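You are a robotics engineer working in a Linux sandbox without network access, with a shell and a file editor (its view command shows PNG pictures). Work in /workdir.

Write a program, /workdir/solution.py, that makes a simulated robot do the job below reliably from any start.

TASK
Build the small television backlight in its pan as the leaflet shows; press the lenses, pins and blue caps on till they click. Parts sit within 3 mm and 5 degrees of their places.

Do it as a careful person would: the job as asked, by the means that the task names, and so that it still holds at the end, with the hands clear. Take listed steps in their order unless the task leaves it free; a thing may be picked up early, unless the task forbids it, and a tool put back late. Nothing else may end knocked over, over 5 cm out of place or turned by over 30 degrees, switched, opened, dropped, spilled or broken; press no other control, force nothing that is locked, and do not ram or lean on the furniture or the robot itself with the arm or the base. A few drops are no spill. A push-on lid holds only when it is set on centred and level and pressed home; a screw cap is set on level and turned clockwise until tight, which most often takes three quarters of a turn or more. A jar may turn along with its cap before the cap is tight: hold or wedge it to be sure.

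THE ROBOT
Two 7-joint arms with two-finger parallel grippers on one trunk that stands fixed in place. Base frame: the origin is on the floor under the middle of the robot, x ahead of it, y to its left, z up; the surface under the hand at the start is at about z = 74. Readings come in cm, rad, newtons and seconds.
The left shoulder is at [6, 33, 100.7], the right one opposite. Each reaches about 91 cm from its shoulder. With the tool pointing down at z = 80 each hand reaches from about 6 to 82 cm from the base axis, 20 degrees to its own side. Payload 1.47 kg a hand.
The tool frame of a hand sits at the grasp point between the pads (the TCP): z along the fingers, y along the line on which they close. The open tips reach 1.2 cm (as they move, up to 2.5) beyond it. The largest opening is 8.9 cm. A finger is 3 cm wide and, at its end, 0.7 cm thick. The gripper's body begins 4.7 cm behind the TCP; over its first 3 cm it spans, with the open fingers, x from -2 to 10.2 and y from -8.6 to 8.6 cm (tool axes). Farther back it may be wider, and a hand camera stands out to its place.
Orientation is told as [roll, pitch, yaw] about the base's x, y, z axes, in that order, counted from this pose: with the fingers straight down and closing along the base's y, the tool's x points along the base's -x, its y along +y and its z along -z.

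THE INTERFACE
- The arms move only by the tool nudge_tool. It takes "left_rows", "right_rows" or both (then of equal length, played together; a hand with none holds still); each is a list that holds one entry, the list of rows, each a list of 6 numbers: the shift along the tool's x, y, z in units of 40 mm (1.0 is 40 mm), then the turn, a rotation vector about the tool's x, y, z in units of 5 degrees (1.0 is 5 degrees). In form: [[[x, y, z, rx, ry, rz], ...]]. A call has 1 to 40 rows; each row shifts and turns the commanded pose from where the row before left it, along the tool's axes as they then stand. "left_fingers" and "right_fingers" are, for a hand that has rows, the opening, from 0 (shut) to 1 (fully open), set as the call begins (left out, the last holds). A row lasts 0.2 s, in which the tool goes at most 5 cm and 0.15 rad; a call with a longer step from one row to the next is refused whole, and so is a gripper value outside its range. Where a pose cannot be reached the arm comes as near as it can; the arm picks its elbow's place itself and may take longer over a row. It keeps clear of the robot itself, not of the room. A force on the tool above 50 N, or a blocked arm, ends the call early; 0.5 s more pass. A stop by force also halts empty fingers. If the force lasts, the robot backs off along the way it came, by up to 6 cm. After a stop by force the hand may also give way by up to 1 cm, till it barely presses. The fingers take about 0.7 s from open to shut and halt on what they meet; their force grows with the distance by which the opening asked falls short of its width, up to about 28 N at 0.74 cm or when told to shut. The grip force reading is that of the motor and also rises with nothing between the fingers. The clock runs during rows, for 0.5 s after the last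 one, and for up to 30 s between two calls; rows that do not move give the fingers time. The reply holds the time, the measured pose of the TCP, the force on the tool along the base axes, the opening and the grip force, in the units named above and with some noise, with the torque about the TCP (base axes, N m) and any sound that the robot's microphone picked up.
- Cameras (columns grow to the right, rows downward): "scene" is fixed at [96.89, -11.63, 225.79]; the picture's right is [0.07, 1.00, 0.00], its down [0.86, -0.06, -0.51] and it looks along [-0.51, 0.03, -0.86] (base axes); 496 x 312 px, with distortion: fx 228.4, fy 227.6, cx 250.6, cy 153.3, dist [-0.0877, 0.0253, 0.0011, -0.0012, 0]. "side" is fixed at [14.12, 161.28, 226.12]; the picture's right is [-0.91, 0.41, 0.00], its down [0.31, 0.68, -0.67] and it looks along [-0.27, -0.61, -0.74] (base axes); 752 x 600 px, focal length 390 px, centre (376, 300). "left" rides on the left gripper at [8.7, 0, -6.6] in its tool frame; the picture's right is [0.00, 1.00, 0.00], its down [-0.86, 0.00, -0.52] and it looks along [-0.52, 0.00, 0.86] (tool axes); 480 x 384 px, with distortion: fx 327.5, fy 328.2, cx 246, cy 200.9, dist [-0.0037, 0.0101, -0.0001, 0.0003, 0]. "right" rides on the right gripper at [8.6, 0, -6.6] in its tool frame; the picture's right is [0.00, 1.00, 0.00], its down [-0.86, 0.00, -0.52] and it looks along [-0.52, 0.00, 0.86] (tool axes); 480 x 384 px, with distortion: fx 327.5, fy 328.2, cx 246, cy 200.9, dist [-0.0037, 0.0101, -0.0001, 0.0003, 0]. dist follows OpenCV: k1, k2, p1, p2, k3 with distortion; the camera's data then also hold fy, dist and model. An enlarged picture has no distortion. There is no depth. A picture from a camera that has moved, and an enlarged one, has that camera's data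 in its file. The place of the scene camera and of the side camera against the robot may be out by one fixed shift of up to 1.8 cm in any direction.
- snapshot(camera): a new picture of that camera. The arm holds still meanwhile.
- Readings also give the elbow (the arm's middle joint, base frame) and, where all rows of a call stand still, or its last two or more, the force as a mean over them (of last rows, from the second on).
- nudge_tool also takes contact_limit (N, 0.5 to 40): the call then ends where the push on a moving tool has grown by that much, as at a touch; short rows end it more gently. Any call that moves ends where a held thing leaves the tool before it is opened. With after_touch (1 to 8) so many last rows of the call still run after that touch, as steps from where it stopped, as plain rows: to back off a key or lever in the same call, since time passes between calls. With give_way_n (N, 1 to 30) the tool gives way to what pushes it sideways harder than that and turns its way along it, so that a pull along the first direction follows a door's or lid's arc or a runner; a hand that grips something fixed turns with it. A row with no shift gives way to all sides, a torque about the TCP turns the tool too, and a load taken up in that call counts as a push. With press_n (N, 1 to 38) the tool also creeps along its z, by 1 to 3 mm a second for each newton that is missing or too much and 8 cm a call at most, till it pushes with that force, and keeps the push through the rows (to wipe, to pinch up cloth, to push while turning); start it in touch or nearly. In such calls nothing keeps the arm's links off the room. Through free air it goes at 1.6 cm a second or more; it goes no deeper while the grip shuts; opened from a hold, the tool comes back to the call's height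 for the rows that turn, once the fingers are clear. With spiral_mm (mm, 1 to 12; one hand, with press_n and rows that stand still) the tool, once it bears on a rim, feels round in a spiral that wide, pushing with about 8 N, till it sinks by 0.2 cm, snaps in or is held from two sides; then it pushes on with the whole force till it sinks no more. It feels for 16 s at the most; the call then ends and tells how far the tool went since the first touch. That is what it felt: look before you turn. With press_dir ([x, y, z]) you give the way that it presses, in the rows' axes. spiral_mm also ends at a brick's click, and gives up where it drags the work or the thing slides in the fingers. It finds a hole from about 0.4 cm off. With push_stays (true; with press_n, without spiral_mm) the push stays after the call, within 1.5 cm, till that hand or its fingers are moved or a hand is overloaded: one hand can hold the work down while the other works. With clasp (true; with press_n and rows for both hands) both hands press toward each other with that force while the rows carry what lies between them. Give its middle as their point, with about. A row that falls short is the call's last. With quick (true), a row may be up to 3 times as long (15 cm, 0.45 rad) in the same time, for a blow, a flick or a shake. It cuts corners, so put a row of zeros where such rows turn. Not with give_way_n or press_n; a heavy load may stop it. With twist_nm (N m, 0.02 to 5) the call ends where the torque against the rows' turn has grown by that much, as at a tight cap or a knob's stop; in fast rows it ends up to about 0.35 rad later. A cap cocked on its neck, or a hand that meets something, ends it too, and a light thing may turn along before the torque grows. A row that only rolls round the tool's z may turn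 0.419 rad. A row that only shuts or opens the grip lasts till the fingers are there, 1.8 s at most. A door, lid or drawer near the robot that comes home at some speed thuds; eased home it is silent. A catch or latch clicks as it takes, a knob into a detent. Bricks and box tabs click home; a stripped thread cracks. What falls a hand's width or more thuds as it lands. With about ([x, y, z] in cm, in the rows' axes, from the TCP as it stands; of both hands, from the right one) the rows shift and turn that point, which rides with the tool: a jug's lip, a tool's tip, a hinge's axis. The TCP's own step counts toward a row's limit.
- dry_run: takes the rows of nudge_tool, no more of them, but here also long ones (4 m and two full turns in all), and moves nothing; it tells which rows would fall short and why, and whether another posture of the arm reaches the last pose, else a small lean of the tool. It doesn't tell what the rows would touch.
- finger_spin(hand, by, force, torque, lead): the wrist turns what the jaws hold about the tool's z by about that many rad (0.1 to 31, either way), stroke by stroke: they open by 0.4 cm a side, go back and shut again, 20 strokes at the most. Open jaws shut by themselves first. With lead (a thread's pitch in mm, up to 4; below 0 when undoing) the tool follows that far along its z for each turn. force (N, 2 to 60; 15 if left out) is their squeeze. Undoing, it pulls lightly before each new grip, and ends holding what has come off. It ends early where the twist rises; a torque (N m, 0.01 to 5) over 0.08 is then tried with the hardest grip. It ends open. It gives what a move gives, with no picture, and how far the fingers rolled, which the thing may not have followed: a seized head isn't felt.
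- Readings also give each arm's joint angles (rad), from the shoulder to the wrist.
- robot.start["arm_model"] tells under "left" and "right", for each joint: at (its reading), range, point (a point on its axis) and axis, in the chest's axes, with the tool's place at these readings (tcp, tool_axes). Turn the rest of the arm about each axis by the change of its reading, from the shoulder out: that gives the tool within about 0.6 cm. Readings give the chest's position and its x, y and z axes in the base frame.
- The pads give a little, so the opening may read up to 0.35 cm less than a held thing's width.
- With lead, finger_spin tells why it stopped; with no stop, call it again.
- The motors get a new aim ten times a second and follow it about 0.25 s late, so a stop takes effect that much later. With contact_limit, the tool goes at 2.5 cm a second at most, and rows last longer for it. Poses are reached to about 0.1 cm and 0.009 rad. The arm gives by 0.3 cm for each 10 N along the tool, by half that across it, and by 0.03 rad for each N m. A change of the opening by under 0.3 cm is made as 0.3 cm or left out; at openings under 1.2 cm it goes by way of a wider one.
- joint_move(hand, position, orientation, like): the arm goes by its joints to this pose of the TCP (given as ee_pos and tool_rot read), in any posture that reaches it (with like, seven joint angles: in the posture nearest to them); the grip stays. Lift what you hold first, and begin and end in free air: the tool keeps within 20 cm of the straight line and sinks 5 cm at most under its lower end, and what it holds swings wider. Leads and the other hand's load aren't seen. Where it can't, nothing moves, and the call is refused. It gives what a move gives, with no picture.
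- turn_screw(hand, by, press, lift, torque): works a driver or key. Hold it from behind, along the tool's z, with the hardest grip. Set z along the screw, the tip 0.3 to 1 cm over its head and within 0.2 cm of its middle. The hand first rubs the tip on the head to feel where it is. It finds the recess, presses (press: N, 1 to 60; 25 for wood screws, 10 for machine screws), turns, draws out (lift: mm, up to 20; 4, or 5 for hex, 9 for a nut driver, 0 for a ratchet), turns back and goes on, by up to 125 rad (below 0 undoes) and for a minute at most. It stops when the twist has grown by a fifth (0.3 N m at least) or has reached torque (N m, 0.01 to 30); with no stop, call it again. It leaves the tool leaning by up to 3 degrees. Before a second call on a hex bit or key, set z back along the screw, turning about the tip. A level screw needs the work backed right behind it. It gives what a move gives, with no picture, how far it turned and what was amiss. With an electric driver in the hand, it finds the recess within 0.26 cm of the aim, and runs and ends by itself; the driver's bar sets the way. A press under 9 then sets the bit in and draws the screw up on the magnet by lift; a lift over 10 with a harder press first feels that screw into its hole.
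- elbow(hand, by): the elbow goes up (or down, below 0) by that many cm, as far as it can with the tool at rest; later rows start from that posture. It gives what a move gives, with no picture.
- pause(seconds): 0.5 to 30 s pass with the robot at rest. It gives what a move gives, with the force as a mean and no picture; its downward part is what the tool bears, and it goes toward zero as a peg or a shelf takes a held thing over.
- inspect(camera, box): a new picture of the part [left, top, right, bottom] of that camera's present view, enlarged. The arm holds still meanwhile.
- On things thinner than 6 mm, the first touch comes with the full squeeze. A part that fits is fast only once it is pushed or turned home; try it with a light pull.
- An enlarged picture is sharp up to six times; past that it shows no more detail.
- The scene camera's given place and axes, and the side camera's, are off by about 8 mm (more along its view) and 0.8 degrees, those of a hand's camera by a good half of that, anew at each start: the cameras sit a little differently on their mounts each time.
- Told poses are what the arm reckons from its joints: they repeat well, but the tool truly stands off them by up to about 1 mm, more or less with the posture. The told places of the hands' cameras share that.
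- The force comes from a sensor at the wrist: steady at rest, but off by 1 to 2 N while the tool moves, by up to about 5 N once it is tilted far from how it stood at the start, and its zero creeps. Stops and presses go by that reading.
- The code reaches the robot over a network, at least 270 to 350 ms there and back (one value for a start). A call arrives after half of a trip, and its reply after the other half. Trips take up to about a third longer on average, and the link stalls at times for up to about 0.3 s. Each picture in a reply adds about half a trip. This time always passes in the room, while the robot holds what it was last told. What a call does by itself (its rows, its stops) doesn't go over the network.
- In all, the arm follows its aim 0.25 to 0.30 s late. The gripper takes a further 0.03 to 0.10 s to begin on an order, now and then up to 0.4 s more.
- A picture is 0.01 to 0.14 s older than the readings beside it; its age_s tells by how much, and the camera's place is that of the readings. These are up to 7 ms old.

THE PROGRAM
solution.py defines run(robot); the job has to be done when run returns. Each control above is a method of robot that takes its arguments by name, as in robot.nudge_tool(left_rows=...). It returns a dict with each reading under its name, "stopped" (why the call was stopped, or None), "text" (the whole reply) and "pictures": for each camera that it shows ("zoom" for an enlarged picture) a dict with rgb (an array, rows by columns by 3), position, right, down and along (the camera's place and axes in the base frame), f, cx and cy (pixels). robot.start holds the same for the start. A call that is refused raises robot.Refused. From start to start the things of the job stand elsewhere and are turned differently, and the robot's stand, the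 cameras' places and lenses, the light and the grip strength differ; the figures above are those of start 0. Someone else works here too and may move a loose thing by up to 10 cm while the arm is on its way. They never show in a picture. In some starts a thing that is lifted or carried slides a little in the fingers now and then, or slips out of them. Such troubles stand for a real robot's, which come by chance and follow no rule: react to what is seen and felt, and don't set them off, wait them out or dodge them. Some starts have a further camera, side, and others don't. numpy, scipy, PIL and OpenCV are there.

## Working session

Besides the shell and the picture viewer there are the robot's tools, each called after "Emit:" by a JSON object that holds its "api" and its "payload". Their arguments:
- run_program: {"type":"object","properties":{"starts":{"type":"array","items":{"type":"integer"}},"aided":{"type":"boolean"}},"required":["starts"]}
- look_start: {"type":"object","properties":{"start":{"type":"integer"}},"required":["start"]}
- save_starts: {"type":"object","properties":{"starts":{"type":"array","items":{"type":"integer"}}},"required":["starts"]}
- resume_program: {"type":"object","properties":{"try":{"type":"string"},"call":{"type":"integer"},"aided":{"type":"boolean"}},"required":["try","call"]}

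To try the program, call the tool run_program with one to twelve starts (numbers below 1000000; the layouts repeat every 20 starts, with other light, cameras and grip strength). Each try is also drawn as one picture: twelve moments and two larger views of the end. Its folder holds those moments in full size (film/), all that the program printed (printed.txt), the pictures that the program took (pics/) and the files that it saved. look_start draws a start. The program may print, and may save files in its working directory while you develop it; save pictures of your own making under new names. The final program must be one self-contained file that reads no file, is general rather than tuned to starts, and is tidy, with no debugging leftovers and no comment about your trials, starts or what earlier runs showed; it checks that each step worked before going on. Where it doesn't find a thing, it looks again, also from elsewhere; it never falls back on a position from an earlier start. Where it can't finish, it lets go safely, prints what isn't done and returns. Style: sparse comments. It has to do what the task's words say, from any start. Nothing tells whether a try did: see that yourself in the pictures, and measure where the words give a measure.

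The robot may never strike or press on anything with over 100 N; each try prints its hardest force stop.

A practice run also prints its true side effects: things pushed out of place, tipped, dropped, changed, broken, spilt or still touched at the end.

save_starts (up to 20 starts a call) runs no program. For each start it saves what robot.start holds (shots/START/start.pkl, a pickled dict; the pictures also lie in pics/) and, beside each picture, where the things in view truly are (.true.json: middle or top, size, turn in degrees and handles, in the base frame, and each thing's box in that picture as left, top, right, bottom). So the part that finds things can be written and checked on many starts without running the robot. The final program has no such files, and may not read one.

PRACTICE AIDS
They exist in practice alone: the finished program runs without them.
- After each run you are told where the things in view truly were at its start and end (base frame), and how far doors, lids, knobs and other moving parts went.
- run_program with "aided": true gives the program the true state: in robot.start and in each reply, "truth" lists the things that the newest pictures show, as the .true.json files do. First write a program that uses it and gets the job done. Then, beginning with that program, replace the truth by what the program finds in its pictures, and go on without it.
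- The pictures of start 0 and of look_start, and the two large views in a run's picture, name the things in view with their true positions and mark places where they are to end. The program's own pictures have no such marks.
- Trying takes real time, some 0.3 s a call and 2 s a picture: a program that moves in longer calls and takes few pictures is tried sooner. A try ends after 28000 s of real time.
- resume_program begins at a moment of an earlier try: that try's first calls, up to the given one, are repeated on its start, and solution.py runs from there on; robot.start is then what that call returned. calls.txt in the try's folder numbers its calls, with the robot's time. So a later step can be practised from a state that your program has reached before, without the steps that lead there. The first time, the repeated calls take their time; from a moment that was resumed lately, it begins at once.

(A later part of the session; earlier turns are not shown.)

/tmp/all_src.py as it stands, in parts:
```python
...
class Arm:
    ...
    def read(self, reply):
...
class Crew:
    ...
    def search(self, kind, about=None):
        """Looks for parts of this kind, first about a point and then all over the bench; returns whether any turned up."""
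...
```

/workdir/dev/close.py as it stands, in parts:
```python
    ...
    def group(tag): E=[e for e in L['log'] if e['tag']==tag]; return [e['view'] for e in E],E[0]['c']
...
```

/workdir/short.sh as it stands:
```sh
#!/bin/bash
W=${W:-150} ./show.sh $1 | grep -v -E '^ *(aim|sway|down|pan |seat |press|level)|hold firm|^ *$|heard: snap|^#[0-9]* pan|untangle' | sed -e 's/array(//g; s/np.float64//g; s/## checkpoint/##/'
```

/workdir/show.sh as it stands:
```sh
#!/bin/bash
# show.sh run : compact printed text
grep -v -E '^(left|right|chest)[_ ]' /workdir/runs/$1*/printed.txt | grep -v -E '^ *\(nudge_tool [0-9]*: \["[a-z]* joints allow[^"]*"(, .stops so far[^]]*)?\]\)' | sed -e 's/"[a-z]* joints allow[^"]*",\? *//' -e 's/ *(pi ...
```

View /workdir/out/m.png

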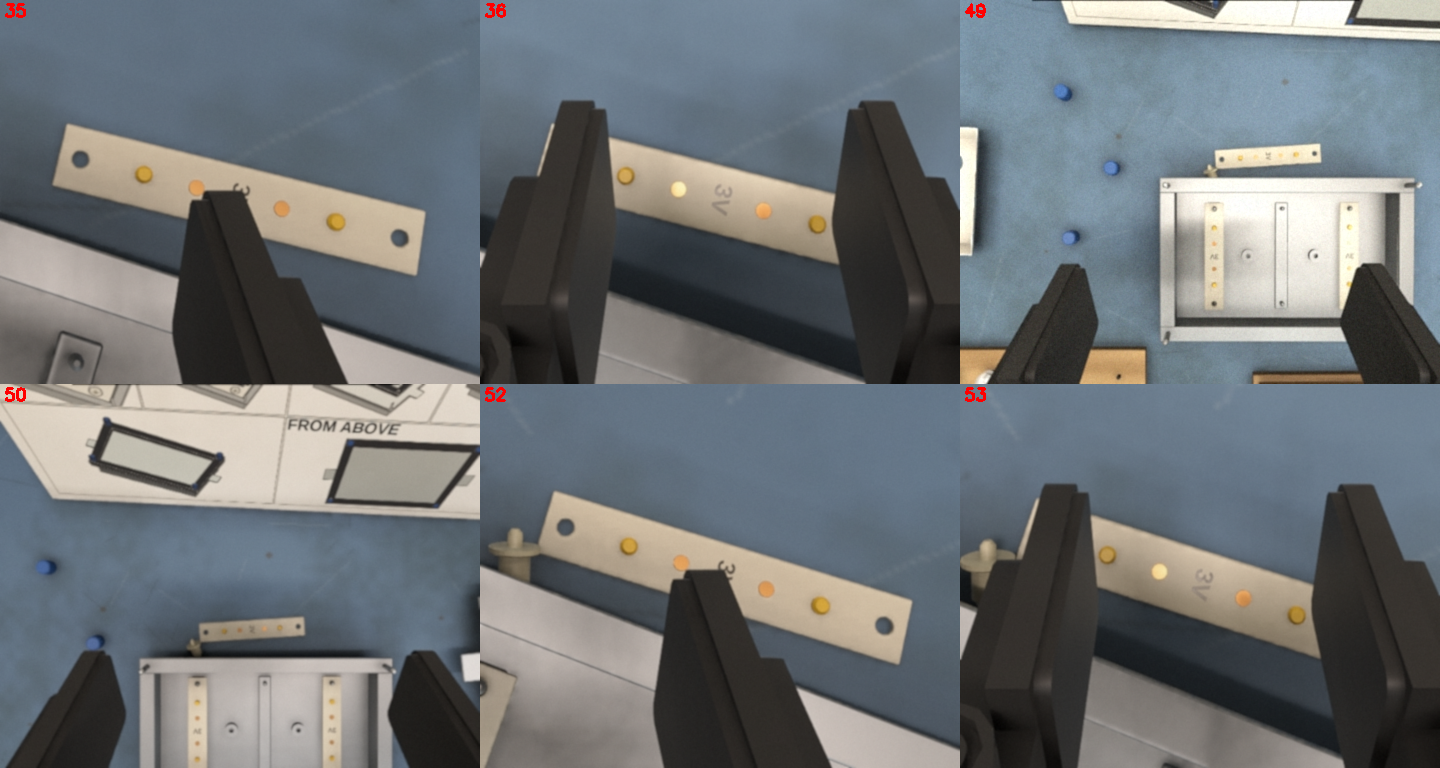

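```bash
cd /workdir && ./short.sh 025_start83 | sed -n 18,75p; echo ======; ./short.sh 025_start96 | sed -n 14,60p
```

```text
 pick strip left fit 2.0 [69.5 -6.8 77.5] [-22. 29. .]
 short .18 True width 1.80 [ . -1.2 4.6]
#28 seated .75 pan .91 [[-.03, .03, .03], [-.03, .04, -.03], [.05, .03, -.15], [.05, .04, -.2]]
## 99 t 203 done 1
#30 strip .89 0 [ 60.17 -29.37 73.76] .52
strip: there is no room for the fingers
## 107 t 220 done 1
#31 #32 strip .92 2 [ 57.8 -36.15 73.89] 1.08
 pick strip right fit 3.3 [ 57.6 -38.3 76.8] [84. 29. -.]
 short .16 True width 1.76 [-.9 -.7 4.5]
 (nudge_tool 120: ['stopped in row 15 (right hand): the held thing left the tool; the commanded pose is now the measured one'])
strip: it slipped out of the fingers
#34 #35 #36 search strip []
#37 #38 #39 #40 #41 #42 #43 #44 #45 #46 search strip []
#47 #48 #49 #50 #51 #52 #53 #54 #55 #56 #57 #58 #59 #60 #61 #62 #63 search strip []
## 184 t 358 done 1
#64 large .73 [ 55.99 -38.05 74.09] .84
 pick frame right fit .2 [ 50.1 -43.4 76.7] [-82. -. .]
 short -.02 False width 1.60 [-.6 -.1 .1]
 set down [ 61.57 -51.11 76.73] [ . -.11 .11] .00
#66 #67 strip .88 2 [ 60.15 -29.35 74.03] 1.43
 pick strip right fit 2.2 [ 58.5 -28.1 76.8] [-37. 29. -.]
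 short .19 True width 1.76 [-3.2 -1.8 6.8]
 circled .09 [-3.9 .1 6.8]
#71 seated .76 pan .85 [[-.01, .0, -.25], [-.01, -.01, -.23], [-.05, -.0, .01], [-.05, -.01, .03]]
## 222 t 438 done 2
#72 #73 #74 #75 #76 #77 #78 #79 #80 #81 search strip [([ 45.5, -43.5, 74. ]), (.85))]
 TRUE? ([69.0, -13.0, 75.9], 166, 84.0) False
#82 #83 strip .68 0 [ 45.49 -42.59 73.91] .78
 TRUE ([69.0, -13.0, 75.9], 166, 84.0)
strip: it isn't where it was seen
#84 #85 #86 search strip [([ 45.5, -48.6, 73.8]), (.56))]
 TRUE? ([69.0, -13.0, 75.9], 166, 84.0) ([69.0, -13.0, 75.9], 166, 84.0)
## 255 t 495 done 2
#87 #88 strip .63 0 [ 45.48 -47.42 73.94] .46
 TRUE ([69.0, -13.0, 75.9], 166, 84.0)
strip: it isn't where it was seen
#89 #90 #91 search strip [([ 45.5, -46.6, 73.9]), (.73))]
 TRUE? ([69.0, -13.0, 75.9], 166, 84.0) ([69.0, -13.0, 75.9], 166, 84.0)
## 265 t 511 done 2
#92 #93 strip .73 0 [ 45.56 -46.7 74.58] 3.47
 TRUE ([69.0, -13.0, 75.9], 166, 84.0)
#94 strip .36 0 [ 45.41 -46.62 73.44] 9.53
 TRUE ([69.0, -13.0, 75.9], 166, 84.0)
strip: it isn't where it was seen
#95 #96 #97 search strip [([ 45.4, -42.9, 73.9]), (.71))]
 TRUE? ([69.0, -13.0, 75.9], 166, 84.0) ([69.0, -13.0, 75.9], 166, 84.0)
## 280 t 542 done 2
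#99 strip .59 0 [ 45.46 -41.7 73.63] .35
 TRUE ([69.0, -13.0, 75.9], 166, 84.0)
strip: it isn't where it was seen
#100 #101 #102 search strip [([ 45.4, -42.3, 73.8]), (.7))]
 TRUE? ([69.0, -13.0, 75.9], 166, 84.0) ([69.0, -13.0, 75.9], 166, 84.0)
## 293 t 569 done 2
#104 strip .58 0 [ 45.46 -43.37 73.49] .83
 TRUE ([69.0, -13.0, 75.9], 166, 84.0)
strip: it isn't where it was seen
#105 #106 #107 search strip [([ 45.5, -45.3, 73.8]), (.78))]
======
#20 #21 strip .94 2 [ 48.87 -25.38 73.95] 1.00
 pick strip right fit 4.7 [ 49.3 -26.5 76.7] [-68. 22. -.]
 (nudge_tool 83: ['stopped in row 3 (right hand): the held thing left the tool; the commanded pose is now the measured one'])
 short .19 True width 1.76 [-.1 -.7 -.1]
 circled .05 [.2 .2 .9]
#25 seated .83 pan .80 [[-.01, .1, -.21], [-.01, .09, -.21], [-.06, .09, -.07], [-.06, .09, -.08]]
## 98 t 194 done 2
#26 #27 strip .86 2 [64.33 7.22 74. ] .45
#28 strip .65 2 [64.33 7.22 74. ] .44
 pick strip left fit 25.9 [64.2 1.6 76.7] [-91. 15. .]
 short .80 True width 2.20 [.1 . 1.2]
strip: the fingers didn't close on it
## 112 t 223 done 2
#29 #30 strip .92 1 [64.1 7.1 73.95] .84
#31 strip .54 2 [64.1 7.11 73.97] .80
 pick strip right fit 3.3 [64.1 5.3 76.7] [89. 22. .]
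 (nudge_tool 124: ['stopped in row 3 (right hand): the held thing left the tool; the commanded pose is now the measured one'])
 short .37 True width 1.76 [ . -.1 .1]
 (nudge_tool 128: ['stopped in row 13 (right hand): the held thing left the tool; the commanded pose is now the measured one'])
strip: it slipped out of the fingers
#33 #34 #35 search strip [([ 69.4, -16. , 75. ]), (.61))]
## 134 t 261 done 2
#36 #37 strip .8 2 [ 69.29 -16.01 74.94] 24.57
 pick strip right fit 5.3 [ 66.8 -15.2 77.4] [ 14. 12. -25.]
 (nudge_tool 144: ['stopped in row 3 (right hand): the held thing left the tool; the commanded pose is now the measured one'])
 short .50 True width .00 [.5 .3 1.9]
strip: the fingers didn't close on it
## 146 t 284 done 2
#38 #39 strip .78 2 [ 69.23 -15.58 74.9 ] 25.66
strip: there is no room for the fingers
## 150 t 288 done 2
#40 #41 strip .78 2 [ 69.3 -15.65 74.98] 26.00
 TRUE ([69.1, -15.5, 74.9], 26, -87.0)
#42 strip .63 2 [ 69.29 -15.64 74.78] 25.30
strip: there is no room for the fingers
## 156 t 298 done 2
#43 #44 strip .82 2 [ 69.28 -15.6 74.86] 25.12
strip: there is no room for the fingers
## 160 t 305 done 2
#45 #46 strip .78 2 [ 69.29 -15.66 74.87] 25.22
strip: there is no room for the fingers
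## 164 t 310 done 2
#47 #48 strip .81 2 [ 69.29 -15.61 74.92] 26.22
#49 strip .75 2 [ 69.29 -15.61 74.88] 25.79
 pick strip right fit 11.0 [ 72. -14.3 77.4] [ 17. 28. -29.]
 short .25 True width .00 [-.3 -.1 1.6]
strip: the fingers didn't close on it
```

```bash
cd /workdir && ./short.sh 025_start89 | head -70
```

```text
#1 #2 #3 #4 #5 #6 #7 #8 #9 #10 [('strip', [50.0, 2.6, 74.6]), ('strip', [56.6, -40.8, 74.0]), ('strip', [55.5, -37.2, 74.0]), ('pin', [66.4, .3, 74.8]
## 24 t 43 done 0
#11 #12 strip .93 2 [49.97 2.61 74.56] 7.02
 pick strip left fit 1.6 [47.6 3.3 77. ] [-19. 36. 2.]
 short -.09 True width 1.80 [-.7 -1.9 5. ]
 DEV DROP at [69.65 -6.93 81.02]
strip: it slipped out of the fingers
#14 #15 #16 search strip [([68.9, -6.9, 74.7]), (.68))]
## 51 t 105 done 0
#17 #18 strip .7 1 [69.01 -6.77 74.61] 9.92
#19 strip .7 2 [69.03 -6.82 74.73] 11.82
 pick strip left fit 1.3 [68.9 -6.7 77.3] [-35. 29. -.]
 short .02 True width 1.80 [ .2 -1.3 4.2]
#23 seated .65 pan .93 [[-.01, .08, -.24], [-.01, .09, -.26], [.05, .08, -.04], [.05, .09, -.06]]
## 77 t 151 done 1
#24 #25 strip .91 2 [ 56.66 -40.82 74.06] 5.90
 pick strip right fit 8.0 [ 55.7 -41.5 76.8] [18. 29. 7.]
 short .23 True width .44 [ 1.1 -.3 3.9]
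strip: the fingers didn't close on it
## 91 t 176 done 1
#26 #27 strip .78 2 [ 55.52 -37.22 74.07] 3.38
 pick strip right fit 2.6 [ 54.7 -38. 76.8] [46. 29. -.]
 short .25 True width .00 [. 1.4 3.1]
strip: the fingers didn't close on it
## 103 t 193 done 1
#28 #29 strip .87 2 [ 56.54 -40.43 74.08] 3.05
#30 strip .86 2 [ 56.53 -40.44 74.1 ] 3.07
 pick strip right fit 4.9 [ 57.7 -40. 76.7] [22. 22. .]
 short .15 True width 1.80 [-1. 1.8 4.5]
 (nudge_tool 118: ['stopped in row 13 (right hand): the held thing left the tool; the commanded pose is now the measured one'])
strip: it slipped out of the fingers
#32 #33 #34 search strip []
#35 #36 #37 #38 #39 #40 #41 #42 #43 #44 search strip []
#45 #46 #47 #48 #49 #50 (nudge_tool 162: ['right hand out of reach, approached as far as the arm can: row 14 (row 14: joint 1 at its end (1 is at the 
 (nudge_tool 163: ['right hand out of reach, approached as far as the arm can: row 1 (row 1: joint 1 at its end (1 is at the shoulder); short by 1.0 c
#51 #52 #53 #54 #55 #56 #57 #58 #59 #60 #61 search strip []
## 184 t 324 done 1
#62 #63 strip .83 2 [ 55.43 -37.33 74.03] 3.17
 pick strip right fit 5.0 [ 53.5 -39.3 76.7] [44. 22. -.]
 short .19 True width .00 [-1. .4 5.6]
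strip: the fingers didn't close on it
## 196 t 350 done 1
#65 strip .88 2 [ 55.33 -37.11 74.03] 1.46
#66 strip .87 2 [ 55.32 -37.13 74.04] 1.60
 pick strip right fit 6.1 [ 55.8 -36.8 76.7] [40. 15. .]
 short .14 True width 1.76 [-.2 .1 4.4]
 draw out [-.08 -.9 . ]
#70 (nudge_tool 221: ['stopped in row 4 (right hand): the held thing left the tool; the commanded pose is now the measured one'])
strip: it slipped out of the fingers
#71 #72 #73 search strip [([67. , . , 74.2]), (.75))]
## 227 t 407 done 1
#74 #75 strip .65 0 [67.05 .13 74.13] 2.06
 TRUE ([67.1, .1, 74.2], 180, -86.0)
strip: it isn't where it was seen
#76 #77 #78 search strip [([67.1, .1, 73.9]), (.72))]
## 243 t 439 done 1
#79 #80 strip .72 0 [67.05 .14 74.07] .66
 TRUE ([67.1, .1, 74.2], 180, -86.0)
strip: it isn't where it was seen
#81 #82 #83 search strip [([67.1, .1, 73.9]), (.72))]
## 256 t 466 done 1
#84 #85 strip .76 0 [67.06 .12 74.08] 2.40
 TRUE ([67.1, .1, 74.2], 180, -86.0)
strip: there is no room for the fingers
## 261 t 480 done 1
#86 #87 strip .7 0 [67.12 .12 73.83] 1.71
 TRUE ([67.1, .1, 74.2], 180, -86.0)
strip: it isn't where it was seen
#88 #89 #90 search strip [([67.1, .1, 73.9]), (.75))]
dev abort
```

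```bash
cd /workdir && python3 dev/rv.py 025_start89 4 0.8 26 28 29 30 31 32 33 34 62 65 66 67 68 69 71 74 && sed -n 112,121p runs/025_start89/calls.txt | cut -c1-250; ./show.sh 025_start89 | sed -n '/#28 /,/#32 /p' | head -30
```

```text
112 206.0 s nudge_tool
113 207.0 s nudge_tool
114 208.6 s nudge_tool
115 210.2 s nudge_tool
116 211.9 s nudge_tool
117 212.2 s inspect
118 216.1 s nudge_tool
119 217.7 s nudge_tool
120 218.0 s snapshot
121 220.4 s nudge_tool
#28 #29 strip .87 2 [ 56.54 -40.43 74.08] 3.05
 level .79 [ 56.53 -40.44 74. ]
#30 strip .86 2 [ 56.53 -40.44 74.1 ] 3.07
 level .78 [ 56.52 -40.45 74. ]
 pick strip right fit 4.9 [ 57.7 -40. 76.7] [22. 22. .]
 short .15 True width 1.80 [-1. 1.8 4.5]
#31 hold firm .86 [-.05 .12 . ] -.01 loose .90 [-.05 .12 .03] [ .53 -1.13 .19]
 (nudge_tool 118: ['stopped in row 13 (right hand): the held thing left the tool; the commanded pose is now the measured one'])
strip: it slipped out of the fingers
#32 #33 #34 search strip []
```

View /workdir/out/m.png

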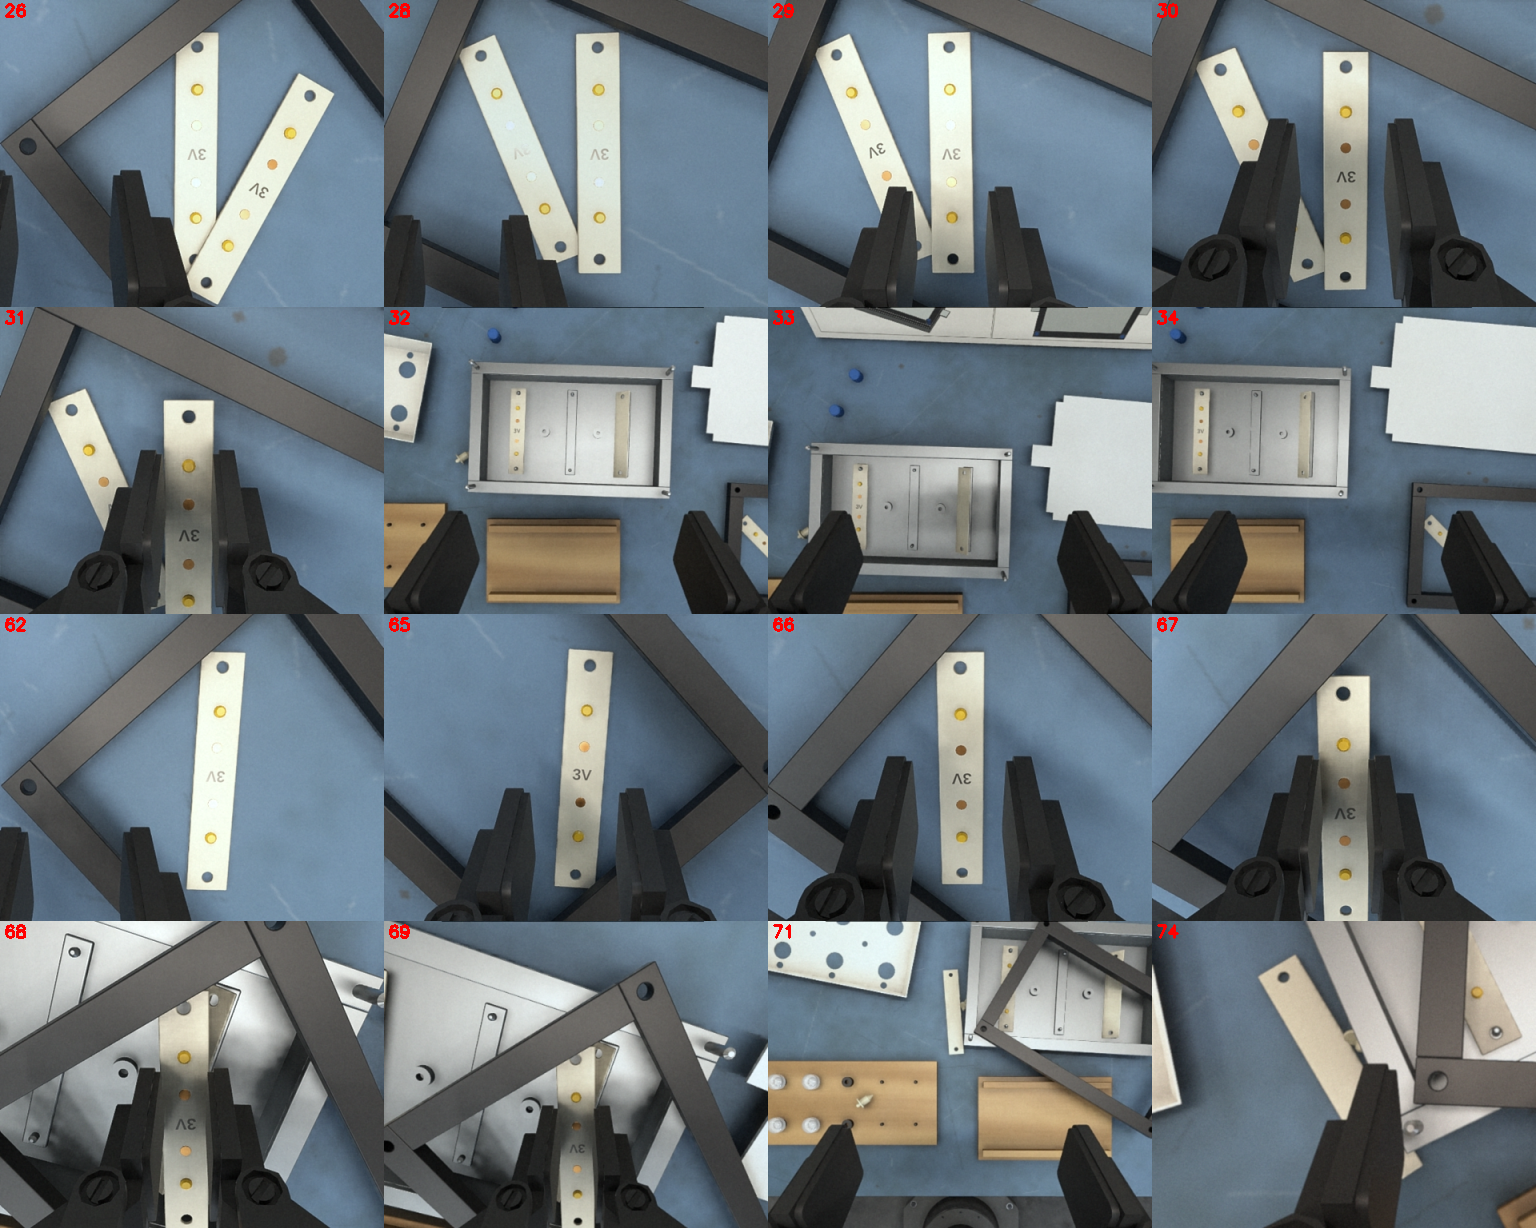

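```bash
cd /workdir && cat > dev/slips.py <<'E'
import glob,re,sys
for d in sorted(glob.glob('runs/02[0-9]_*'))+sorted(glob.glob('runs/03[0-9]_*')):
    try: L=open(d+'/printed.txt').read().splitlines()
    except: continue
    out=[];cur=None
    for i,l in enumerate(L):
        m=re.match(r'\s+pick (\w+) (\w+) (\w+)',l)
        if m: cur=m.group(1)[0]; 
        m=re.match(r'\s+short (\S+) (\w+) width (\S+)',l)
        if m and cur:
            z=[x for x in L[max(0,i-12):i] if re.match(r'\s+strip ',x)]
            flat=''
            if cur=='s' and z:
                zz=float(re.findall(r'[-\d.]+',z[-1].split('[')[1])[2]); flat='_' if zz<74.25 else '^'
            out.append(cur+flat+('' if float(m.group(3))>.3 or cur=='r' else 'x'))
        if 'DEV DROP' in l: out[-1]+='(dev)'
        if 'slipped out' in l and out and '(dev)' not in out[-1]:
            r=[re.search(r'row (\d+)',x) for x in L[max(0,i-3):i] if 'left the tool' in x]
            out[-1]+='!!'+(r[-1].group(1) if r else '?')
    if any('!!' in o for o in out): print(d[5:],' '.join(out)[:170])
    else: print(d[5:],'   ok',' '.join(o for o in out if o[0]=='s')[:60], len(out))
E
python3 dev/slips.py
```

```text
020_start25    ok  0
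020_start32    ok  0
020_start35    ok  0
020_start37    ok  0
021_start60    ok s^ s^ 3
021_start61    ok s^ s^ s^ s^ 25
021_start62    ok s^ s^x s_ s_x s_x s_x 6
021_start63 s^ s_!!4 s_!!14 s^ s^
021_start64    ok s^ s^ s^ s_ 4
021_start65 s^ s_!!4 s_!!8 s^ f s_ l l l l l l r p p p p p d f c c c c
021_start66    ok s^ s^ s^ s_ 22
021_start67 s^ s_ s_ l!!9 l l l!!4 l l!!? lx l l l l
022_start68    ok s^ s^ s^ s_ 22
022_start69 s^ s_!!4 s^x s^
022_start70    ok s^ s^ s^ s_ s_ 13
022_start71 s^!!11 s^ s^ s_ s_ l l l l l l r p p p p p
022_start72    ok s^ s^ s_ s_ 18
022_start73 s^ s^!!4 s_
022_start74 s^ s^ s^ l l l l l!!10 l l!!8 l r p p p p d f c c c c c c
022_start75    ok s^ s^ s_ 24
022_start76 s^ s_ s_x s_ l l l l l l r p p!!21 p p p
022_start77    ok s^ s_ s_ 27
022_start78 s^ s^ s_ s_ s_ l!!6 l l l l l l l l r p p p p p
022_start79 s^ s^ s^!!4 s^ l l l l l l r p p p p d d f c c c c
023_start72    ok  4
024_start21    ok s^ 13
024_start25    ok s^ 10
024_start26    ok s^ 11
024_start32 s^ l!!9 l l l l!!13 l l l!!6
024_start37 s^ l!!4 l!!7 l l l l l l
025_start80    ok s^(dev) s^ s^(dev) s_ s_ 19
025_start82    ok s^ s^(dev) s^(dev) s^ 4
025_start83 s^(dev) s^(dev) s^ s_!!15 f s_
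025_start84    ok s^ s^(dev) s^(dev) s^ s^ s_ 20
025_start87    ok s^(dev) s^ s_ s_ 26
025_start88    ok s^ s^ s_(dev) s^(dev) s^ s_ 12
025_start89 s^(dev) s^ s_ s_x s_!!13 s_x s_!!4
025_start90    ok s^ s^ s^(dev) s^ 18
025_start92    ok s^ s^ s_(dev) s^ 19
025_start96 s^ s_ s_ s_ s_!!13 s^x s^x
```

```bash
cd /workdir && cat src/26_survey.py
```

```text
def plan_views(views, step, z, blur=0.0):
    """Each view laid flat at height z: its colours, where it has any, and where it looks the most steeply."""
    points = grid(step, z)
    layers, slants = [], []
    for view in views:
        uv = view.project(points)
        valid = view.holds(uv, 1) & ((points - view.pose.p) @ view.pose.axis > 5)
        valid = cv2.erode(valid.astype(np.uint8), np.ones((5, 5), np.uint8)) > 0
        layers.append((view.sample(uv, blur), valid))
        slants.append(np.where(valid, np.linalg.norm((points - view.pose.p)[..., :2], axis=-1), 1e3))
    steepest = np.argmin(slants, axis=0)
    return [(image, valid, valid & (steepest == k)) for k, (image, valid) in enumerate(layers)]


def peaks(score, radius, count, floor):
    score = score.astype(np.float32)
    top = (score >= cv2.dilate(score, np.ones((2 * radius + 1,) * 2, np.uint8))) & (score > floor)
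    return sorted(map(tuple, np.argwhere(top)), key=lambda k: -score[k])[:count]


def outlines(views, kind, table, count, step=0.2):
    """Places and turns at which the kind's outline shows best."""
    z = table + kind.level
    slope = np.zeros(grid(step, z).shape[:2] + (2,), np.float32)
    for image, _, mine in plan_views(views, step, z, 0.8):
        grey = image @ np.float32([0.5, 0.35, 0.15])
        slope[mine] = np.stack([cv2.Sobel(grey, cv2.CV_32F, *d, scale=0.25) for d in ((0, 1), (1, 0))], -1)[mine]
    slope /= np.sqrt(np.sum(slope ** 2, -1, keepdims=True) + 8.0 ** 2)
    ways = [np.maximum(slope @ np.float32([np.cos(a), np.sin(a)]), 0) ** 4 for a in np.arange(24) * np.pi / 12]
    ways += [np.maximum(ways[k], ways[(k + 12) % 24]) for k in range(24)]
    pad, (nx, ny) = int(16 / step), slope.shape[:2]
    ways = [np.pad(cv2.blur(cv2.dilate(w, np.ones((3, 3), np.uint8)), (3, 3)), pad) for w in ways]
    rows = kind.shape.edges(1e3 * UP)
    rows = rows[::max(1, len(rows) // 90)]
    best, turns = np.zeros((nx, ny), np.float32), np.zeros((nx, ny))
    for yaw in np.arange(0, kind.period, 3.0):
        cells = np.round(rows[:, :3] @ rot_z(yaw).T / step).astype(int) + pad
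        bins = np.round((np.degrees(np.arctan2(rows[:, 4], rows[:, 3])) + yaw + np.where(rows[:, 6] < 0, -90, 90)) / 15)
        score = np.zeros((nx, ny), np.float32)
        for (i, j, _), k in zip(cells, bins.astype(int) % 24 + 24 * (rows[:, 6] == 0)):
            score += ways[k][i:i + nx, j:j + ny]
        turns[score > best] = yaw
        best = np.maximum(best, score)
    return [lying(*(AREA[0] + step * np.array(k)), table, turns[k]) for k in peaks(best / len(rows), 4, count, 0.2)]


def showing(views, kind, pose, count=4):
    """The views that show the most of a thing, the nearest first."""
    corners = pose(np.vstack([kind.hull, kind.middle]))
    shares = [np.mean(v.holds(v.project(corners))) for v in views]
    order = sorted(range(len(views)), key=lambda k: norm(views[k].pose.p - pose.p) - 20 * shares[k])
    return [views[k] for k in order if shares[k] > 0.3][:count]


def find_large(views, kind, table, taken=()):
    """The best fit of a large kind, away from the places that others have taken."""
    found = []
    for guess in [g for g in outlines(views, kind, table, 16) if all(norm(flat(g.p - p)) > 6 for p in taken)][:6]:
        for base in (2.0, 0.0) if kind is DIFFUSER else (0.0,):
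            near = showing(views, kind, guess.shifted(base * UP))
            if near:
                p = near[0].at_height(near[0].project(guess.p + kind.level * UP), table + kind.level - (kind is DIFFUSER) * (2 - base))
                found.append(fit(near, kind.shape, Pose(flat(p) + (table + base) * UP, guess.R),
                                 (0.5, 0.5, 0.1, 0.4, 0.4, 2.5), (0.9, 0.35, 0.15)))
    return sorted([pose for pose in found if pose.score > 0.5 and pose.seen > 0.4], key=lambda pose: -pose.score)[:1]


YELLOW, BLUE, WHITE = vec(0.5, 0.5, -1.0), vec(-1.0, 0.0, 1.0), vec(0.55, 0.0, 0.45)


def spots(view, hue, radius, z, floor, spare=0, skip=None):
    """Pixels that stand out in this hue against a ring round them, of which so many twelfths may be alike."""
    scale = view.f[0] / norm(view.at_height(view.c, z) - view.pose.p)
    shrink = min(1.0, 10.0 / (radius * scale))
    image = cv2.resize(view.rgb, None, fx=shrink, fy=shrink, interpolation=cv2.INTER_AREA)
    r = radius * scale * shrink
    field = cv2.GaussianBlur(np.log(image.astype(np.float32) + 10) @ np.float32(hue), (0, 0), 0.12 * r)
    pad, (h, w) = int(r) + 1, field.shape
    if skip is not None and not skip.all():
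        skip = cv2.resize(skip.astype(np.uint8), (w, h)) > 0
        field[skip] = np.median(field[~skip])
    wide = np.pad(field, pad, mode="edge")
    offsets = [np.round(pad + r * vec(np.cos(a), np.sin(a))).astype(int) for a in np.arange(12) * np.pi / 6]
    excess = field - np.sort([wide[i:i + h, j:j + w] for i, j in offsets], axis=0)[-1 - spare]
    score = cv2.GaussianBlur(np.maximum(excess, 0), (0, 0), 0.15 * r)
    found = [((vec(j, i) + 0.5) / shrink - 0.5, float(score[i, j])) for i, j in peaks(score, int(0.4 * r), 60, floor)]
    return [(uv, strength) for uv, strength in found if view.holds(uv, 2)]


def circles(view, radius, z, floor):
    """Pixels round which an edge, however faint, runs at this radius."""
    r = radius * view.f[0] / norm(view.at_height(view.c, z) - view.pose.p)
    grey = cv2.GaussianBlur(np.log(view.rgb.astype(np.float32) + 30).mean(2), (0, 0), 0.7)
    slope = np.stack([cv2.Sobel(grey, cv2.CV_32F, *d) for d in ((1, 0), (0, 1))], -1)
    size = np.linalg.norm(slope, axis=-1, keepdims=True)
    slope /= np.hypot(size, 1.5 * np.median(size) + 0.01)
    pad, (h, w), score = int(1.2 * r) + 1, grey.shape, 0
    for way in ring(0, 0, 0, 1, n=24)[:, :2].astype(np.float32):
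        across = np.pad((slope @ way) ** 12, pad)
        corners = np.round(pad + r * np.outer((0.93, 1.0, 1.07), way)).astype(int)
        score = score + np.max([across[i:i + h, j:j + w] for j, i in corners], axis=0) / 24
    return [(vec(j, i), float(score[i, j])) for i, j in peaks(score, int(0.6 * r), 30, floor) if view.holds(vec(j, i), 2)]


def tint(views, points, hue):
    """The mean hue at each of the points, over the views that show it."""
    total, count = 0, 0
    for view in views:
        uv = view.project(points)
        total = total + np.log(view.sample(uv[None], 0.5)[0] + 10) @ hue * view.holds(uv)
        count = count + view.holds(uv)
    return np.where(count > 0, total / np.maximum(count, 1), np.nan)


def lit(views, pose):
    """How many of a strip's two LEDs stand out in yellow."""
    yellow = tint(views, pose([(u + d, 0, 0.25) for u in (-2.7, 2.7) for d in (0, -0.7, 0.7)]), YELLOW).reshape(2, 3)
    return int(np.sum(yellow[:, 0] - np.fmax(yellow[:, 1], yellow[:, 2]) > 0.2))


def led_pairs(views, table):
    guesses = []
    for view in views:
        leds = [(view.at_height(uv, table + 1.0), s) for uv, s in spots(view, YELLOW, 0.55, table + 1.0, 0.15, 1)]
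        for k, (a, first) in enumerate(leds):
            for b, second in leds[:k]:
                if 4.2 < norm(b - a) < 6.2:
                    guess = Pose((a + b) / 2, rot_z(heading(b - a)))
                    guess.score, guess.view = min(first, second), view
                    guesses.append(guess)
    return distinct(guesses, 0.6, 8)


def find_strips(views, table):
    guesses = led_pairs(views, table)
    for guess in outlines(views, STRIP, table, 12):
        guess = guess.shifted(STRIP.level * UP)
        guesses += [guess] if showing(views, STRIP, guess) else []
    found = []
    for guess in guesses:
        near = showing(views, STRIP, guess, 3) or [guess.view]
        source, fits = getattr(guess, "view", near[0]), []
        for z in (0.0, 0.7, 1.5):
            p = source.at_height(source.project(guess.p), table + z + 0.2) - 0.2 * UP
            pose = fit(near, STRIP.shape, Pose(p, guess.R), (0.3, 0.3, 0.4, 10, 10, 3), (0.7, 0.35, 0.2, 0.12))
            pose.lit = lit(near, pose)
            if pose.lit and pose.p[2] > table - 0.4 and pose.score > 0.7 - 0.2 * pose.lit:
                pose.score += 0.3 * (pose.lit - 2)
                fits.append(pose)
        found += fits
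    sure = distinct([pose for pose in found if pose.lit == 2], 1.0, 15)
    return distinct(sure + [p for p in found if all(norm(flat(p.p - q.p)) > 2.2 for q in sure)], 1.0, 15)


def find_covered_strips(views, table, heights):
    """Strips of which only a part shows between other things."""
    open_views = [copy.copy(view) for view in views]
    for view in open_views:
        view.hidden = view.hidden | heights.shade(view, table)
    found = []
    for guess in outlines(views, STRIP, table, 60):
        near = showing(open_views, STRIP, guess, 3)
        if near and np.mean(heights.at(guess(STRIP.solid)) > table + 0.05) < 0.75:
            pose = fit(near, STRIP.shape, guess, (0.5, 0.5, 0.05, 1, 1, 3), (0.9, 0.35, 0.15))
            middle, sides = [tint(near, pose([(u, v, 0.16) for u in np.arange(-5, 5, 0.3) for v in across]), WHITE)
                             for across in ((-0.55, 0.55), (-1.3, 1.3))]
            if pose.score > 0.55 and np.sum(middle - sides > 0.25) > max(12, 0.8 * np.sum(np.isfinite(middle - sides))):
                found.append(pose)
    return distinct(found, 2.0)


def distinct(poses, apart, turned=180):
    kept = []
    for pose in sorted(poses, key=lambda p: -p.score):
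        if all(norm(flat(pose.p - q.p)) > apart or abs(wrap(pose.yaw - q.yaw, 180)) > turned for q in kept):
            kept.append(pose)
    return kept


def bare_bench(views, table):
    """Where some view shows the bench's own colour, which has less red than anything that stands on it."""
    bare = np.zeros(grid(2 * CELL, table).shape[:2], bool)
    for image, valid, _ in plan_views(views, 2 * CELL, table, 1.0):
        red = np.log((image[..., 0] + 10) / (image[..., 1] + 10))
        if valid.any():
            bare |= valid & (red < np.percentile(red[valid], 15) + 0.11) & (image[..., 1] > 35)
    return cv2.resize(bare.astype(np.uint8), None, fx=2, fy=2, interpolation=cv2.INTER_NEAREST)


def stances(kind):
    """Turns from which to start the fit of a round part."""
    leans = {PIN: (0, 40, 75, 106, 180), LENS: (0, 25, 55, 90, 125, 155, 180), CAP: (0, 90, 180)}[kind]
    return [rot_z(az) @ rot_y(lean) for lean in leans for az in (range(0, 360, 30) if lean % 180 else (0,))]


def resting(kind, rot, point, z):
    """The pose with the part's middle over the point and its lowest spot at height z."""
    r, h = exposed(kind, rot).shape.r, exposed(kind, rot).shape.z
    low = np.min(h * rot[2, 2] - r * np.sqrt(max(0.0, 1 - rot[2, 2] ** 2)))
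    return Pose(vec(*(point - rot @ kind.middle)[:2], z - low), rot)


def silhouette(view, kind, pose):
    mask = np.zeros(view.rgb.shape[:2], np.uint8)
    rings = [view.project(pose(ring(0, 0, z, r)[:, :3])) for r, z in zip(kind.shape.r, kind.shape.z)]
    for a, b in zip(rings, rings[1:]):
        cv2.fillConvexPoly(mask, cv2.convexHull(np.round(np.clip(8 * np.vstack([a, b]), -3e4, 3e4)).astype(np.int32)), 1, shift=3)
    return mask


def overlap(views, kind, pose):
    """How well the part's silhouette matches a patch of its own colour; white in the shade shows by its want of blue."""
    shares = []
    for view in views:
        inside = silhouette(view, exposed(kind, pose.R), pose)
        reach = int(0.4 * view.f[0] / norm(pose.p - view.pose.p)) + 1
        about = cv2.dilate(inside, np.ones((2 * reach + 1,) * 2, np.uint8)) > view.hidden
        inside = inside[about] > 0
        if inside.sum() > 20 and (~inside).sum() > 20:
            values = np.log(view.rgb[about] + 10.0) @ np.transpose([BLUE] if kind is CAP else [WHITE, -BLUE])
            own, other = np.percentile(values[inside], 60, axis=0), np.median(values[~inside], axis=0)
            patch = values > other + np.maximum(0.4 * (own - other), 0.08)
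            shares.append(np.max(patch[inside].sum(0) / (inside.sum() + patch[~inside].sum(0))))
    return float(np.mean(shares)) if shares else 0.0


def likeness(views, kind, pose):
    """How sure a fit of a round part is; a clear lens on a white ground shows by its edges alone."""
    patch = overlap(views, kind, pose)
    return float(np.sqrt(pose.score * (max(patch, pose.score) if kind is LENS and pale(views, pose(kind.middle)) else patch)))


def pale(views, point):
    """Whether the spot is about as bright as the brightest round it, as a hole or the bench is not."""
    inside, outside = [tint(views, point + ring(0, 0, 0, r)[:, :3], WHITE) for r in (0.6, 1.25)]
    return np.nanmedian(np.r_[inside, -9]) > np.nanpercentile(np.r_[outside, -9], 70) - 0.3


def fit_round(views, kind, point, base, known=None):
    """The best pose of a round part that the first view shows at this point, resting at about this height."""
    uv, fits = views[0].project(point), []
    for rot in stances(kind):
        shown = exposed(kind, rot)
        pose = resting(kind, rot, point, base)
        pose = resting(kind, rot, views[0].at_height(uv, pose(shown.middle)[2]), base)
        lean = 0.5 if abs(rot[2, 2]) > 0.99 else 8.0
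        fits.append(fit(views[:2], shown.shape, pose, (0.2, 0.2, 0.1, lean, lean, 10), (0.45, 0.2), 120))
    fits = sorted(fits, key=lambda f: -f.score)[:5] + ([] if known is None else [known])
    fits = [fit(views, exposed(kind, f.R).shape, f, (0.1, 0.1, 0.1, 3, 3, 5), (0.2, 0.1), 120) for f in fits]
    for pose in fits:
        pose.score = likeness(views, kind, pose)
    return max(fits, key=lambda f: f.score)


def sighted(view, uv, heights, table):
    """The middle of a round part that shows at this pixel and rests on what is known to stand there."""
    ray = view.at_height(np.tile(uv, (40, 1)), table + 0.6 + np.linspace(3.9, 0, 40)[:, None])
    return ray[np.argmax(np.r_[ray[:-1, 2] - 0.6 <= heights.at(ray[:-1]), True])]


def round_guesses(views, kind, heights, table, shaded):
    """Spots that have a round kind's size and hue, the clearest first; shaded leaves out what is known."""
    guesses = []
    hue, radius = (BLUE, 1.15) if kind is CAP else (WHITE, 1.5)
    for view in views:
        skip = (view.hidden > 0) | (shaded and heights.shade(view, table))
        for uv, strength in spots(view, hue, radius, table + 0.6, 0.14, 3, skip):
            guess = Pose(view.at_height(uv, table + 0.6) if shaded else sighted(view, uv, heights, table))
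            guess.score, guess.view = strength, view
            guesses.append(guess)
    return distinct(guesses, 0.8)


def faint_lenses(views, heights, table):
    """Where a lens may lie on a white ground; only a close look can tell."""
    seen = [(sighted(view, uv, heights, table), score, view) for view in views for uv, score in circles(view, 0.9, table + 1.2, 0.36)]
    guesses = []
    for point, score, view in seen:
        guess = Pose(point - 0.6 * UP)
        guess.score = 0.3 + 0.3 * score + 0.05 * min(2, sum(v is not view and norm(flat(p - point)) < 0.6 for p, _, v in seen))
        if guess.score > 0.5 and pale([view], point):
            guesses.append(guess)
    return distinct(guesses, 0.8)


def find_on_stands(views, board):
    """The lenses that sit on their stands on the peg board."""
    found = []
    for u, v in STANDS + [(2.0, -2.5), (2.0, 2.5)]:
        guess = Pose(board((u, v, 1.4)))
        near = showing(views, LENS, guess, 3)
        pose = fit(near, LENS.shape, guess, (0.2, 0.2, 0.05, 0, 0, 0), (0.35, 0.15)) if near else None
        if pose and overlap(near, LENS, pose) > 0.5:
            found.append(pose)
    return found
```

```bash
cd /workdir && cat > dev/flats.py <<'E'
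import glob,re,sys
for d in sorted(glob.glob('runs/02[1-9]_*'))+sorted(glob.glob('runs/03[0-9]_*')):
    try: L=open(d+'/printed.txt').read().splitlines()
    except: continue
    for i,l in enumerate(L):
        if re.match(r'\s+pick strip',l):
            z=[x for x in L[max(0,i-8):i] if re.match(r'\s+strip ',x)]
            if not z: continue
            zz=float(re.findall(r'[-\d.]+',z[-1].split('[')[1])[2])
            if zz>74.25: continue
            rest=[]
            for x in L[i+1:]:
                if x.startswith('##'): break
                rest.append(x)
            sh=[x for x in rest if 'short' in x and 'width' in x]
            t=' '.join(rest)
            res='dev' if 'DEV DROP' in t else 'SLIP' if 'slipped' in t else 'MISS' if "didn't close" in t else 'ok'
            h=[re.sub(r'\s+',' ',x.split('loose')[1]) for x in rest if 'hold firm' in x][:2]
            print(d[11+3:],res.ljust(4),re.sub(r'\s+',' ',l.split(']')[-2]),re.sub(r'\s+',' ',sh[0]).replace('short','').replace('width','').replace('0.','.') if sh else '',*[re.sub(r'\b0\.','.',x) for x in h[:1]])
E
python3 dev/flats.py | sort -k2,2 | cut -c1-130; cat dev/p_flat.py | head -60
```

```text
62 MISS  [65. 29. 0.   .20 True  .00 [ 1.4 -.8 4.5]
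62 MISS  [68. 29. 0.   .31 True  .00 [-.1 -.3 5.3]
62 MISS  [76. 45. -0.   .35 True  .00 [-1.2 -.6 5. ]
76 MISS  [89. 22. 0.   .24 True  .00 [ .1 -.4 4.3]
89 MISS  [18. 29. 7.   .23 True  .44 [ 1.1 -.3 3.9]
89 MISS  [44. 22. -0.   .19 True  .00 [-1. .4 5.6]
89 MISS  [46. 29. -0.   .25 True  .00 [. 1.4 3.1]
96 MISS  [-91. 15. 0.   .80 True  2.20 [.1 . 1.2]
63 SLIP  [-96. 29. -0.   .25 True  1.76 [-2.5 -.3 6.6]
63 SLIP  [83. 29. 0.   .29 True  1.76 [-2. .5 6.4]  .91 [-.05 -.23 .06] [ .35 -.32 .74]
65 SLIP  [79. 29. 0.   .16 True  1.76 [-1.1 .2 6.7]  .91 [ .01 .03 -.06] [-.31 -.33 1.1 ]
65 SLIP  [81. 29. 0.   .15 True  1.79 [-2.1 .4 6.6]  .90 [-.01 .03 -.05] [ .22 -.47 1.05]
69 SLIP  [46. 29. -0.   .17 True  1.77 [-1.9 1.3 6.9]  .84 [-.06 .08 -.06] [-2.23 .06 1.3 ]
83 SLIP  [84. 29. -0.   .16 True  1.76 [-.9 -.7 4.5]  .90 [-.08 .03 -.07] [-.64 .13 .6 ]
89 SLIP  [22. 22. 0.   .15 True  1.80 [-1. 1.8 4.5]  .90 [-.05 .12 .03] [ .53 -1.13 .19]
89 SLIP  [40. 15. 0.   .14 True  1.76 [-.2 .1 4.4]  .90 [-.09 . -.06] [-.39 -.35 -.08]
96 SLIP  [89. 22. 0.   .37 True  1.76 [ . -.1 .1]  .91 [-.01 .17 .17] [-.3 .29 1.42]
88 dev   [90. 29. 0.   .15 True  1.75 [-.3 -1.2 3.9]  .92 [-.02 -.05 -.05] [-.29 .2 .21]
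92 dev   [28. 15. -0.   .16 True  1.76 [-1.3 .1 4. ]  .91 [-.06 -.05 -.04] [.06 .06 .5 ]
62 ok    [ 7. 15. 0.   .11 True  1.76 [.1 .6 3.9]  .94 [-.05 -.03 -.09] [-.16 .03 .47]
64 ok    [-62. 29. 1.   .26 True  1.76 [-1.6 -.8 4.2]  .93 [.03 .02 .04] [-1.38 .29 -2.05]
65 ok    [-91. 29. 0.   .17 True  1.76 [ .3 -1.1 3.3]  .87 [-. -.12 -.04] [ .8 .22 -.23]
66 ok    [-81. 22. 0.   .16 True  1.75 [-2.7 -.1 6.2]  .92 [-.03 -.05 -.05] [ .5 .16 -.6 ]
67 ok    [-80. 22. 0.   .18 True  1.76 [-2. .1 6.6]  .92 [ .03 -.07 -.02] [-1.17 .15 -.86]
67 ok    [27. 22. 1.   .28 True  1.76 [-.3 -.3 4. ]  .92 [.13 .09 .08] [ .58 .57 -1.23]
68 ok    [90. 29. -0.   .08 True  1.77 [-1.6 -1.2 3.9]  .94 [-.15 -.17 -.11] [-.06 .22 1.52]
70 ok    [ 5. 29. 0.   .06 True  1.77 [.1 .1 4.7]  .91 [-.03 -.02 -.17] [-.05 -.36 1.27]
70 ok    [-62. 22. 0.   .13 True  1.77 [-.8 -.6 5.3]  .91 [ .07 -.04 -.08] [ .54 .27 -.73]
71 ok    [-17. 15. -0.   .18 True  1.77 [.6 1. 4.9]  .90 [ .02 .03 -.01] [ .47 .34 -1.37]
71 ok    [-83. 22. -0.   .14 True  1.77 [-.4 .3 6. ]  .91 [-.02 .09 -.04] [-.18 .4 -.47]
72 ok    [28. 29. 0.   .09 True  1.81 [-1.2 -.1 5.2]  .90 [ .05 .01 -.13] [ .66 -.54 2.33]
72 ok    [85. 22. 0.   .08 True  1.76 [-2.5 -1. 5. ]  .93 [-.06 -.38 -.13] [ .6 -.09 1.08]
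73 ok    [91. 28. -0.   .30 True  1.80 [-.4 -.9 5.4]  .91 [-.04 .11 .13] [-.44 .83 .81]
75 ok    [14. 15. -0.   .19 True  1.77 [. .1 5. ]  .95 [ .04 -. .02] [ .02 .49 -.5 ]
76 ok    [-68. 15. 0.   .17 True  1.76 [-.4 -.1 5.3]  .90 [-.01 -.13 .01] [-.53 .26 -.48]
76 ok    [-96. 29. 0.   .21 True  1.79 [-2.6 .5 4.8]  .90 [-.01 -.13 .01] [ .27 -.12 -1.02]
77 ok    [-11. 29. -0.   .17 True  1.76 [-1.6 .2 4.1]  .93 [ .12 -.06 -.05] [ 1.09 -.37 .77]
77 ok    [-74. 22. 0.   .15 True  1.76 [-.2 -.2 4.3]  .91 [-.06 .01 -.08] [-1.12 -.08 .67]
78 ok    [-1. 15. 0.   .17 True  1.76 [-1.5 . 6.4]  .92 [ .06 -.02 -.04] [ .31 -.15 .54]
78 ok    [-11. 37. 0.   .20 True  1.80 [-.6 1.6 5.5]  .92 [.13 .02 . ] [-.22 .29 .71]
78 ok    [80. 29. 0.   .15 True  1.76 [-2.1 . 7.1]  .92 [-.03 .01 -.07] [-.63 -.34 1.74]
80 ok    [-36. 15. -0.   .16 True  1.76 [-.3 .8 5.3]  .95 [ .09 .11 -.03] [.03 .08 .66]
80 ok    [-36. 29. 0.   .13 True  1.80 [-1.1 .4 4.5]  .75 [ .13 .04 -.11] [ 2.95 -.48 -2.64]
83 ok    [-37. 29. -0.   .19 True  1.76 [-3.2 -1.8 6.8]  .93 [-.03 -.12 -.02] [-.05 -.12 -2.63]
84 ok    [ 3. -15. 0.   .19 True  1.76 [ .8 -.4 3.2]  .86 [ .02 -.04 .04] [-.29 .23 -.43]
87 ok    [-80. 22. 0.   .15 True  1.76 [-.1 .2 4.2]  .91 [-.02 -.05 -.06] [-.78 .17 -.64]
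87 ok    [27. 22. 0.   .17 True  1.76 [-.7 -.2 4.9]  .91 [ .04 .05 -.06] [-.27 .07 1.24]
88 ok    [15. 29. 0.   .16 True  1.75 [-.5 1. 3.6]  .92 [-. -.02 -.04] [-.74 .11 .89]
96 ok    [-68. 22. -0.   .19 True  1.76 [-.1 -.7 -.1]  .88 [-.11 .08 .01] [ 1.44 -.47 .91]
96 ok    [91. 29. 0.   .30 True  1.76 [ .5 -1.6 4.9]  .93 [. . .11] [ 1.09 .23 -1.43]
np.set_printoptions(precision=2, suppress=True, linewidth=200)
def run(robot):
    job=Job(robot)
    for a in job.arms:
        a.unwind(Pose((52,50*a.sign,96),aim(0,15))); print(a.side,a.joints)
    def strips(T):
        T=T["things"] if isinstance(T,dict) else T
        return [t for t in T if "light strip" in t["name"] and t["centre"][2]<74.3]
    t=max(strips(robot.start["truth"]),key=lambda t:t["centre"][0]); home=lying(*t["centre"][:2],74,t["yaw"]+90)
    arm=job.nearest(home.p); P=home
    az=lambda P: arm.bearing(P.p)+wrap(P.yaw-arm.bearing(P.p),180)
    trials=[(tilt,pre,mode) for mode in ("direct","two","soft") for pre in (0.0,0.3) for tilt in (15,25,35,45)]
    rng=np.random.default_rng(int(t["centre"][0]*10)); res={}
    for k in rng.permutation(len(trials)):
        tilt,pre,mode=trials[k]
        def tool(P): return by_corner(lying(*P.p,az(P))((-1.0,0,0)),aim(az(P),tilt),tilt,1.8)
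        arm.move(tool(P).shifted(4*UP),width=2.7)
        s=strips(robot.snapshot(camera=arm.side)["truth"])
        if not s: print("lost"); break
        t=min(s,key=lambda t:norm(vec(*t["centre"])-P.p)); P=lying(*t["centre"][:2],74,t["yaw"]+90); T=tool(P)
        arm.move(T.shifted(.6*UP),step=1.2); arm.settle(T.shifted(.6*UP),vec(0,0,2.5)[None],.12)
        arm.lower(.9,.09,2.0); h=arm.at.p[2]-T.p[2]
        if pre: arm.play([arm.goal.shifted(-pre*(UP+.36*unit(flat(P.p-arm.shoulder))))])
        f=arm.force; roll=attitude(arm.at.R)[2]
        if mode=="two": arm.grip(1.7)
        arm.grip(1.35 if mode=="soft" else 0); w=arm.width; g=arm.reply[arm.side+"_grasp_force"]
        up=arm.goal.shifted(3*UP); arm.move(up,step=.7); arm.move(up.shifted(4*EY),up,step=3)
        ok=arm.width>1.6
        print(tilt,pre,mode,"h %.2f roll %.2f"%(h,roll),f,"w %.2f g %.1f -> %.2f"%(w,g,arm.width),"OK" if ok else "FAIL")
        if ok:
            arm.move(tool(home).shifted(3*UP),tool(home).shifted(.3*UP),step=1.5); P=home
        arm.grip(2.7); arm.move(arm.goal.shifted(3*UP),step=1.5)
    print(" "*2600)
```

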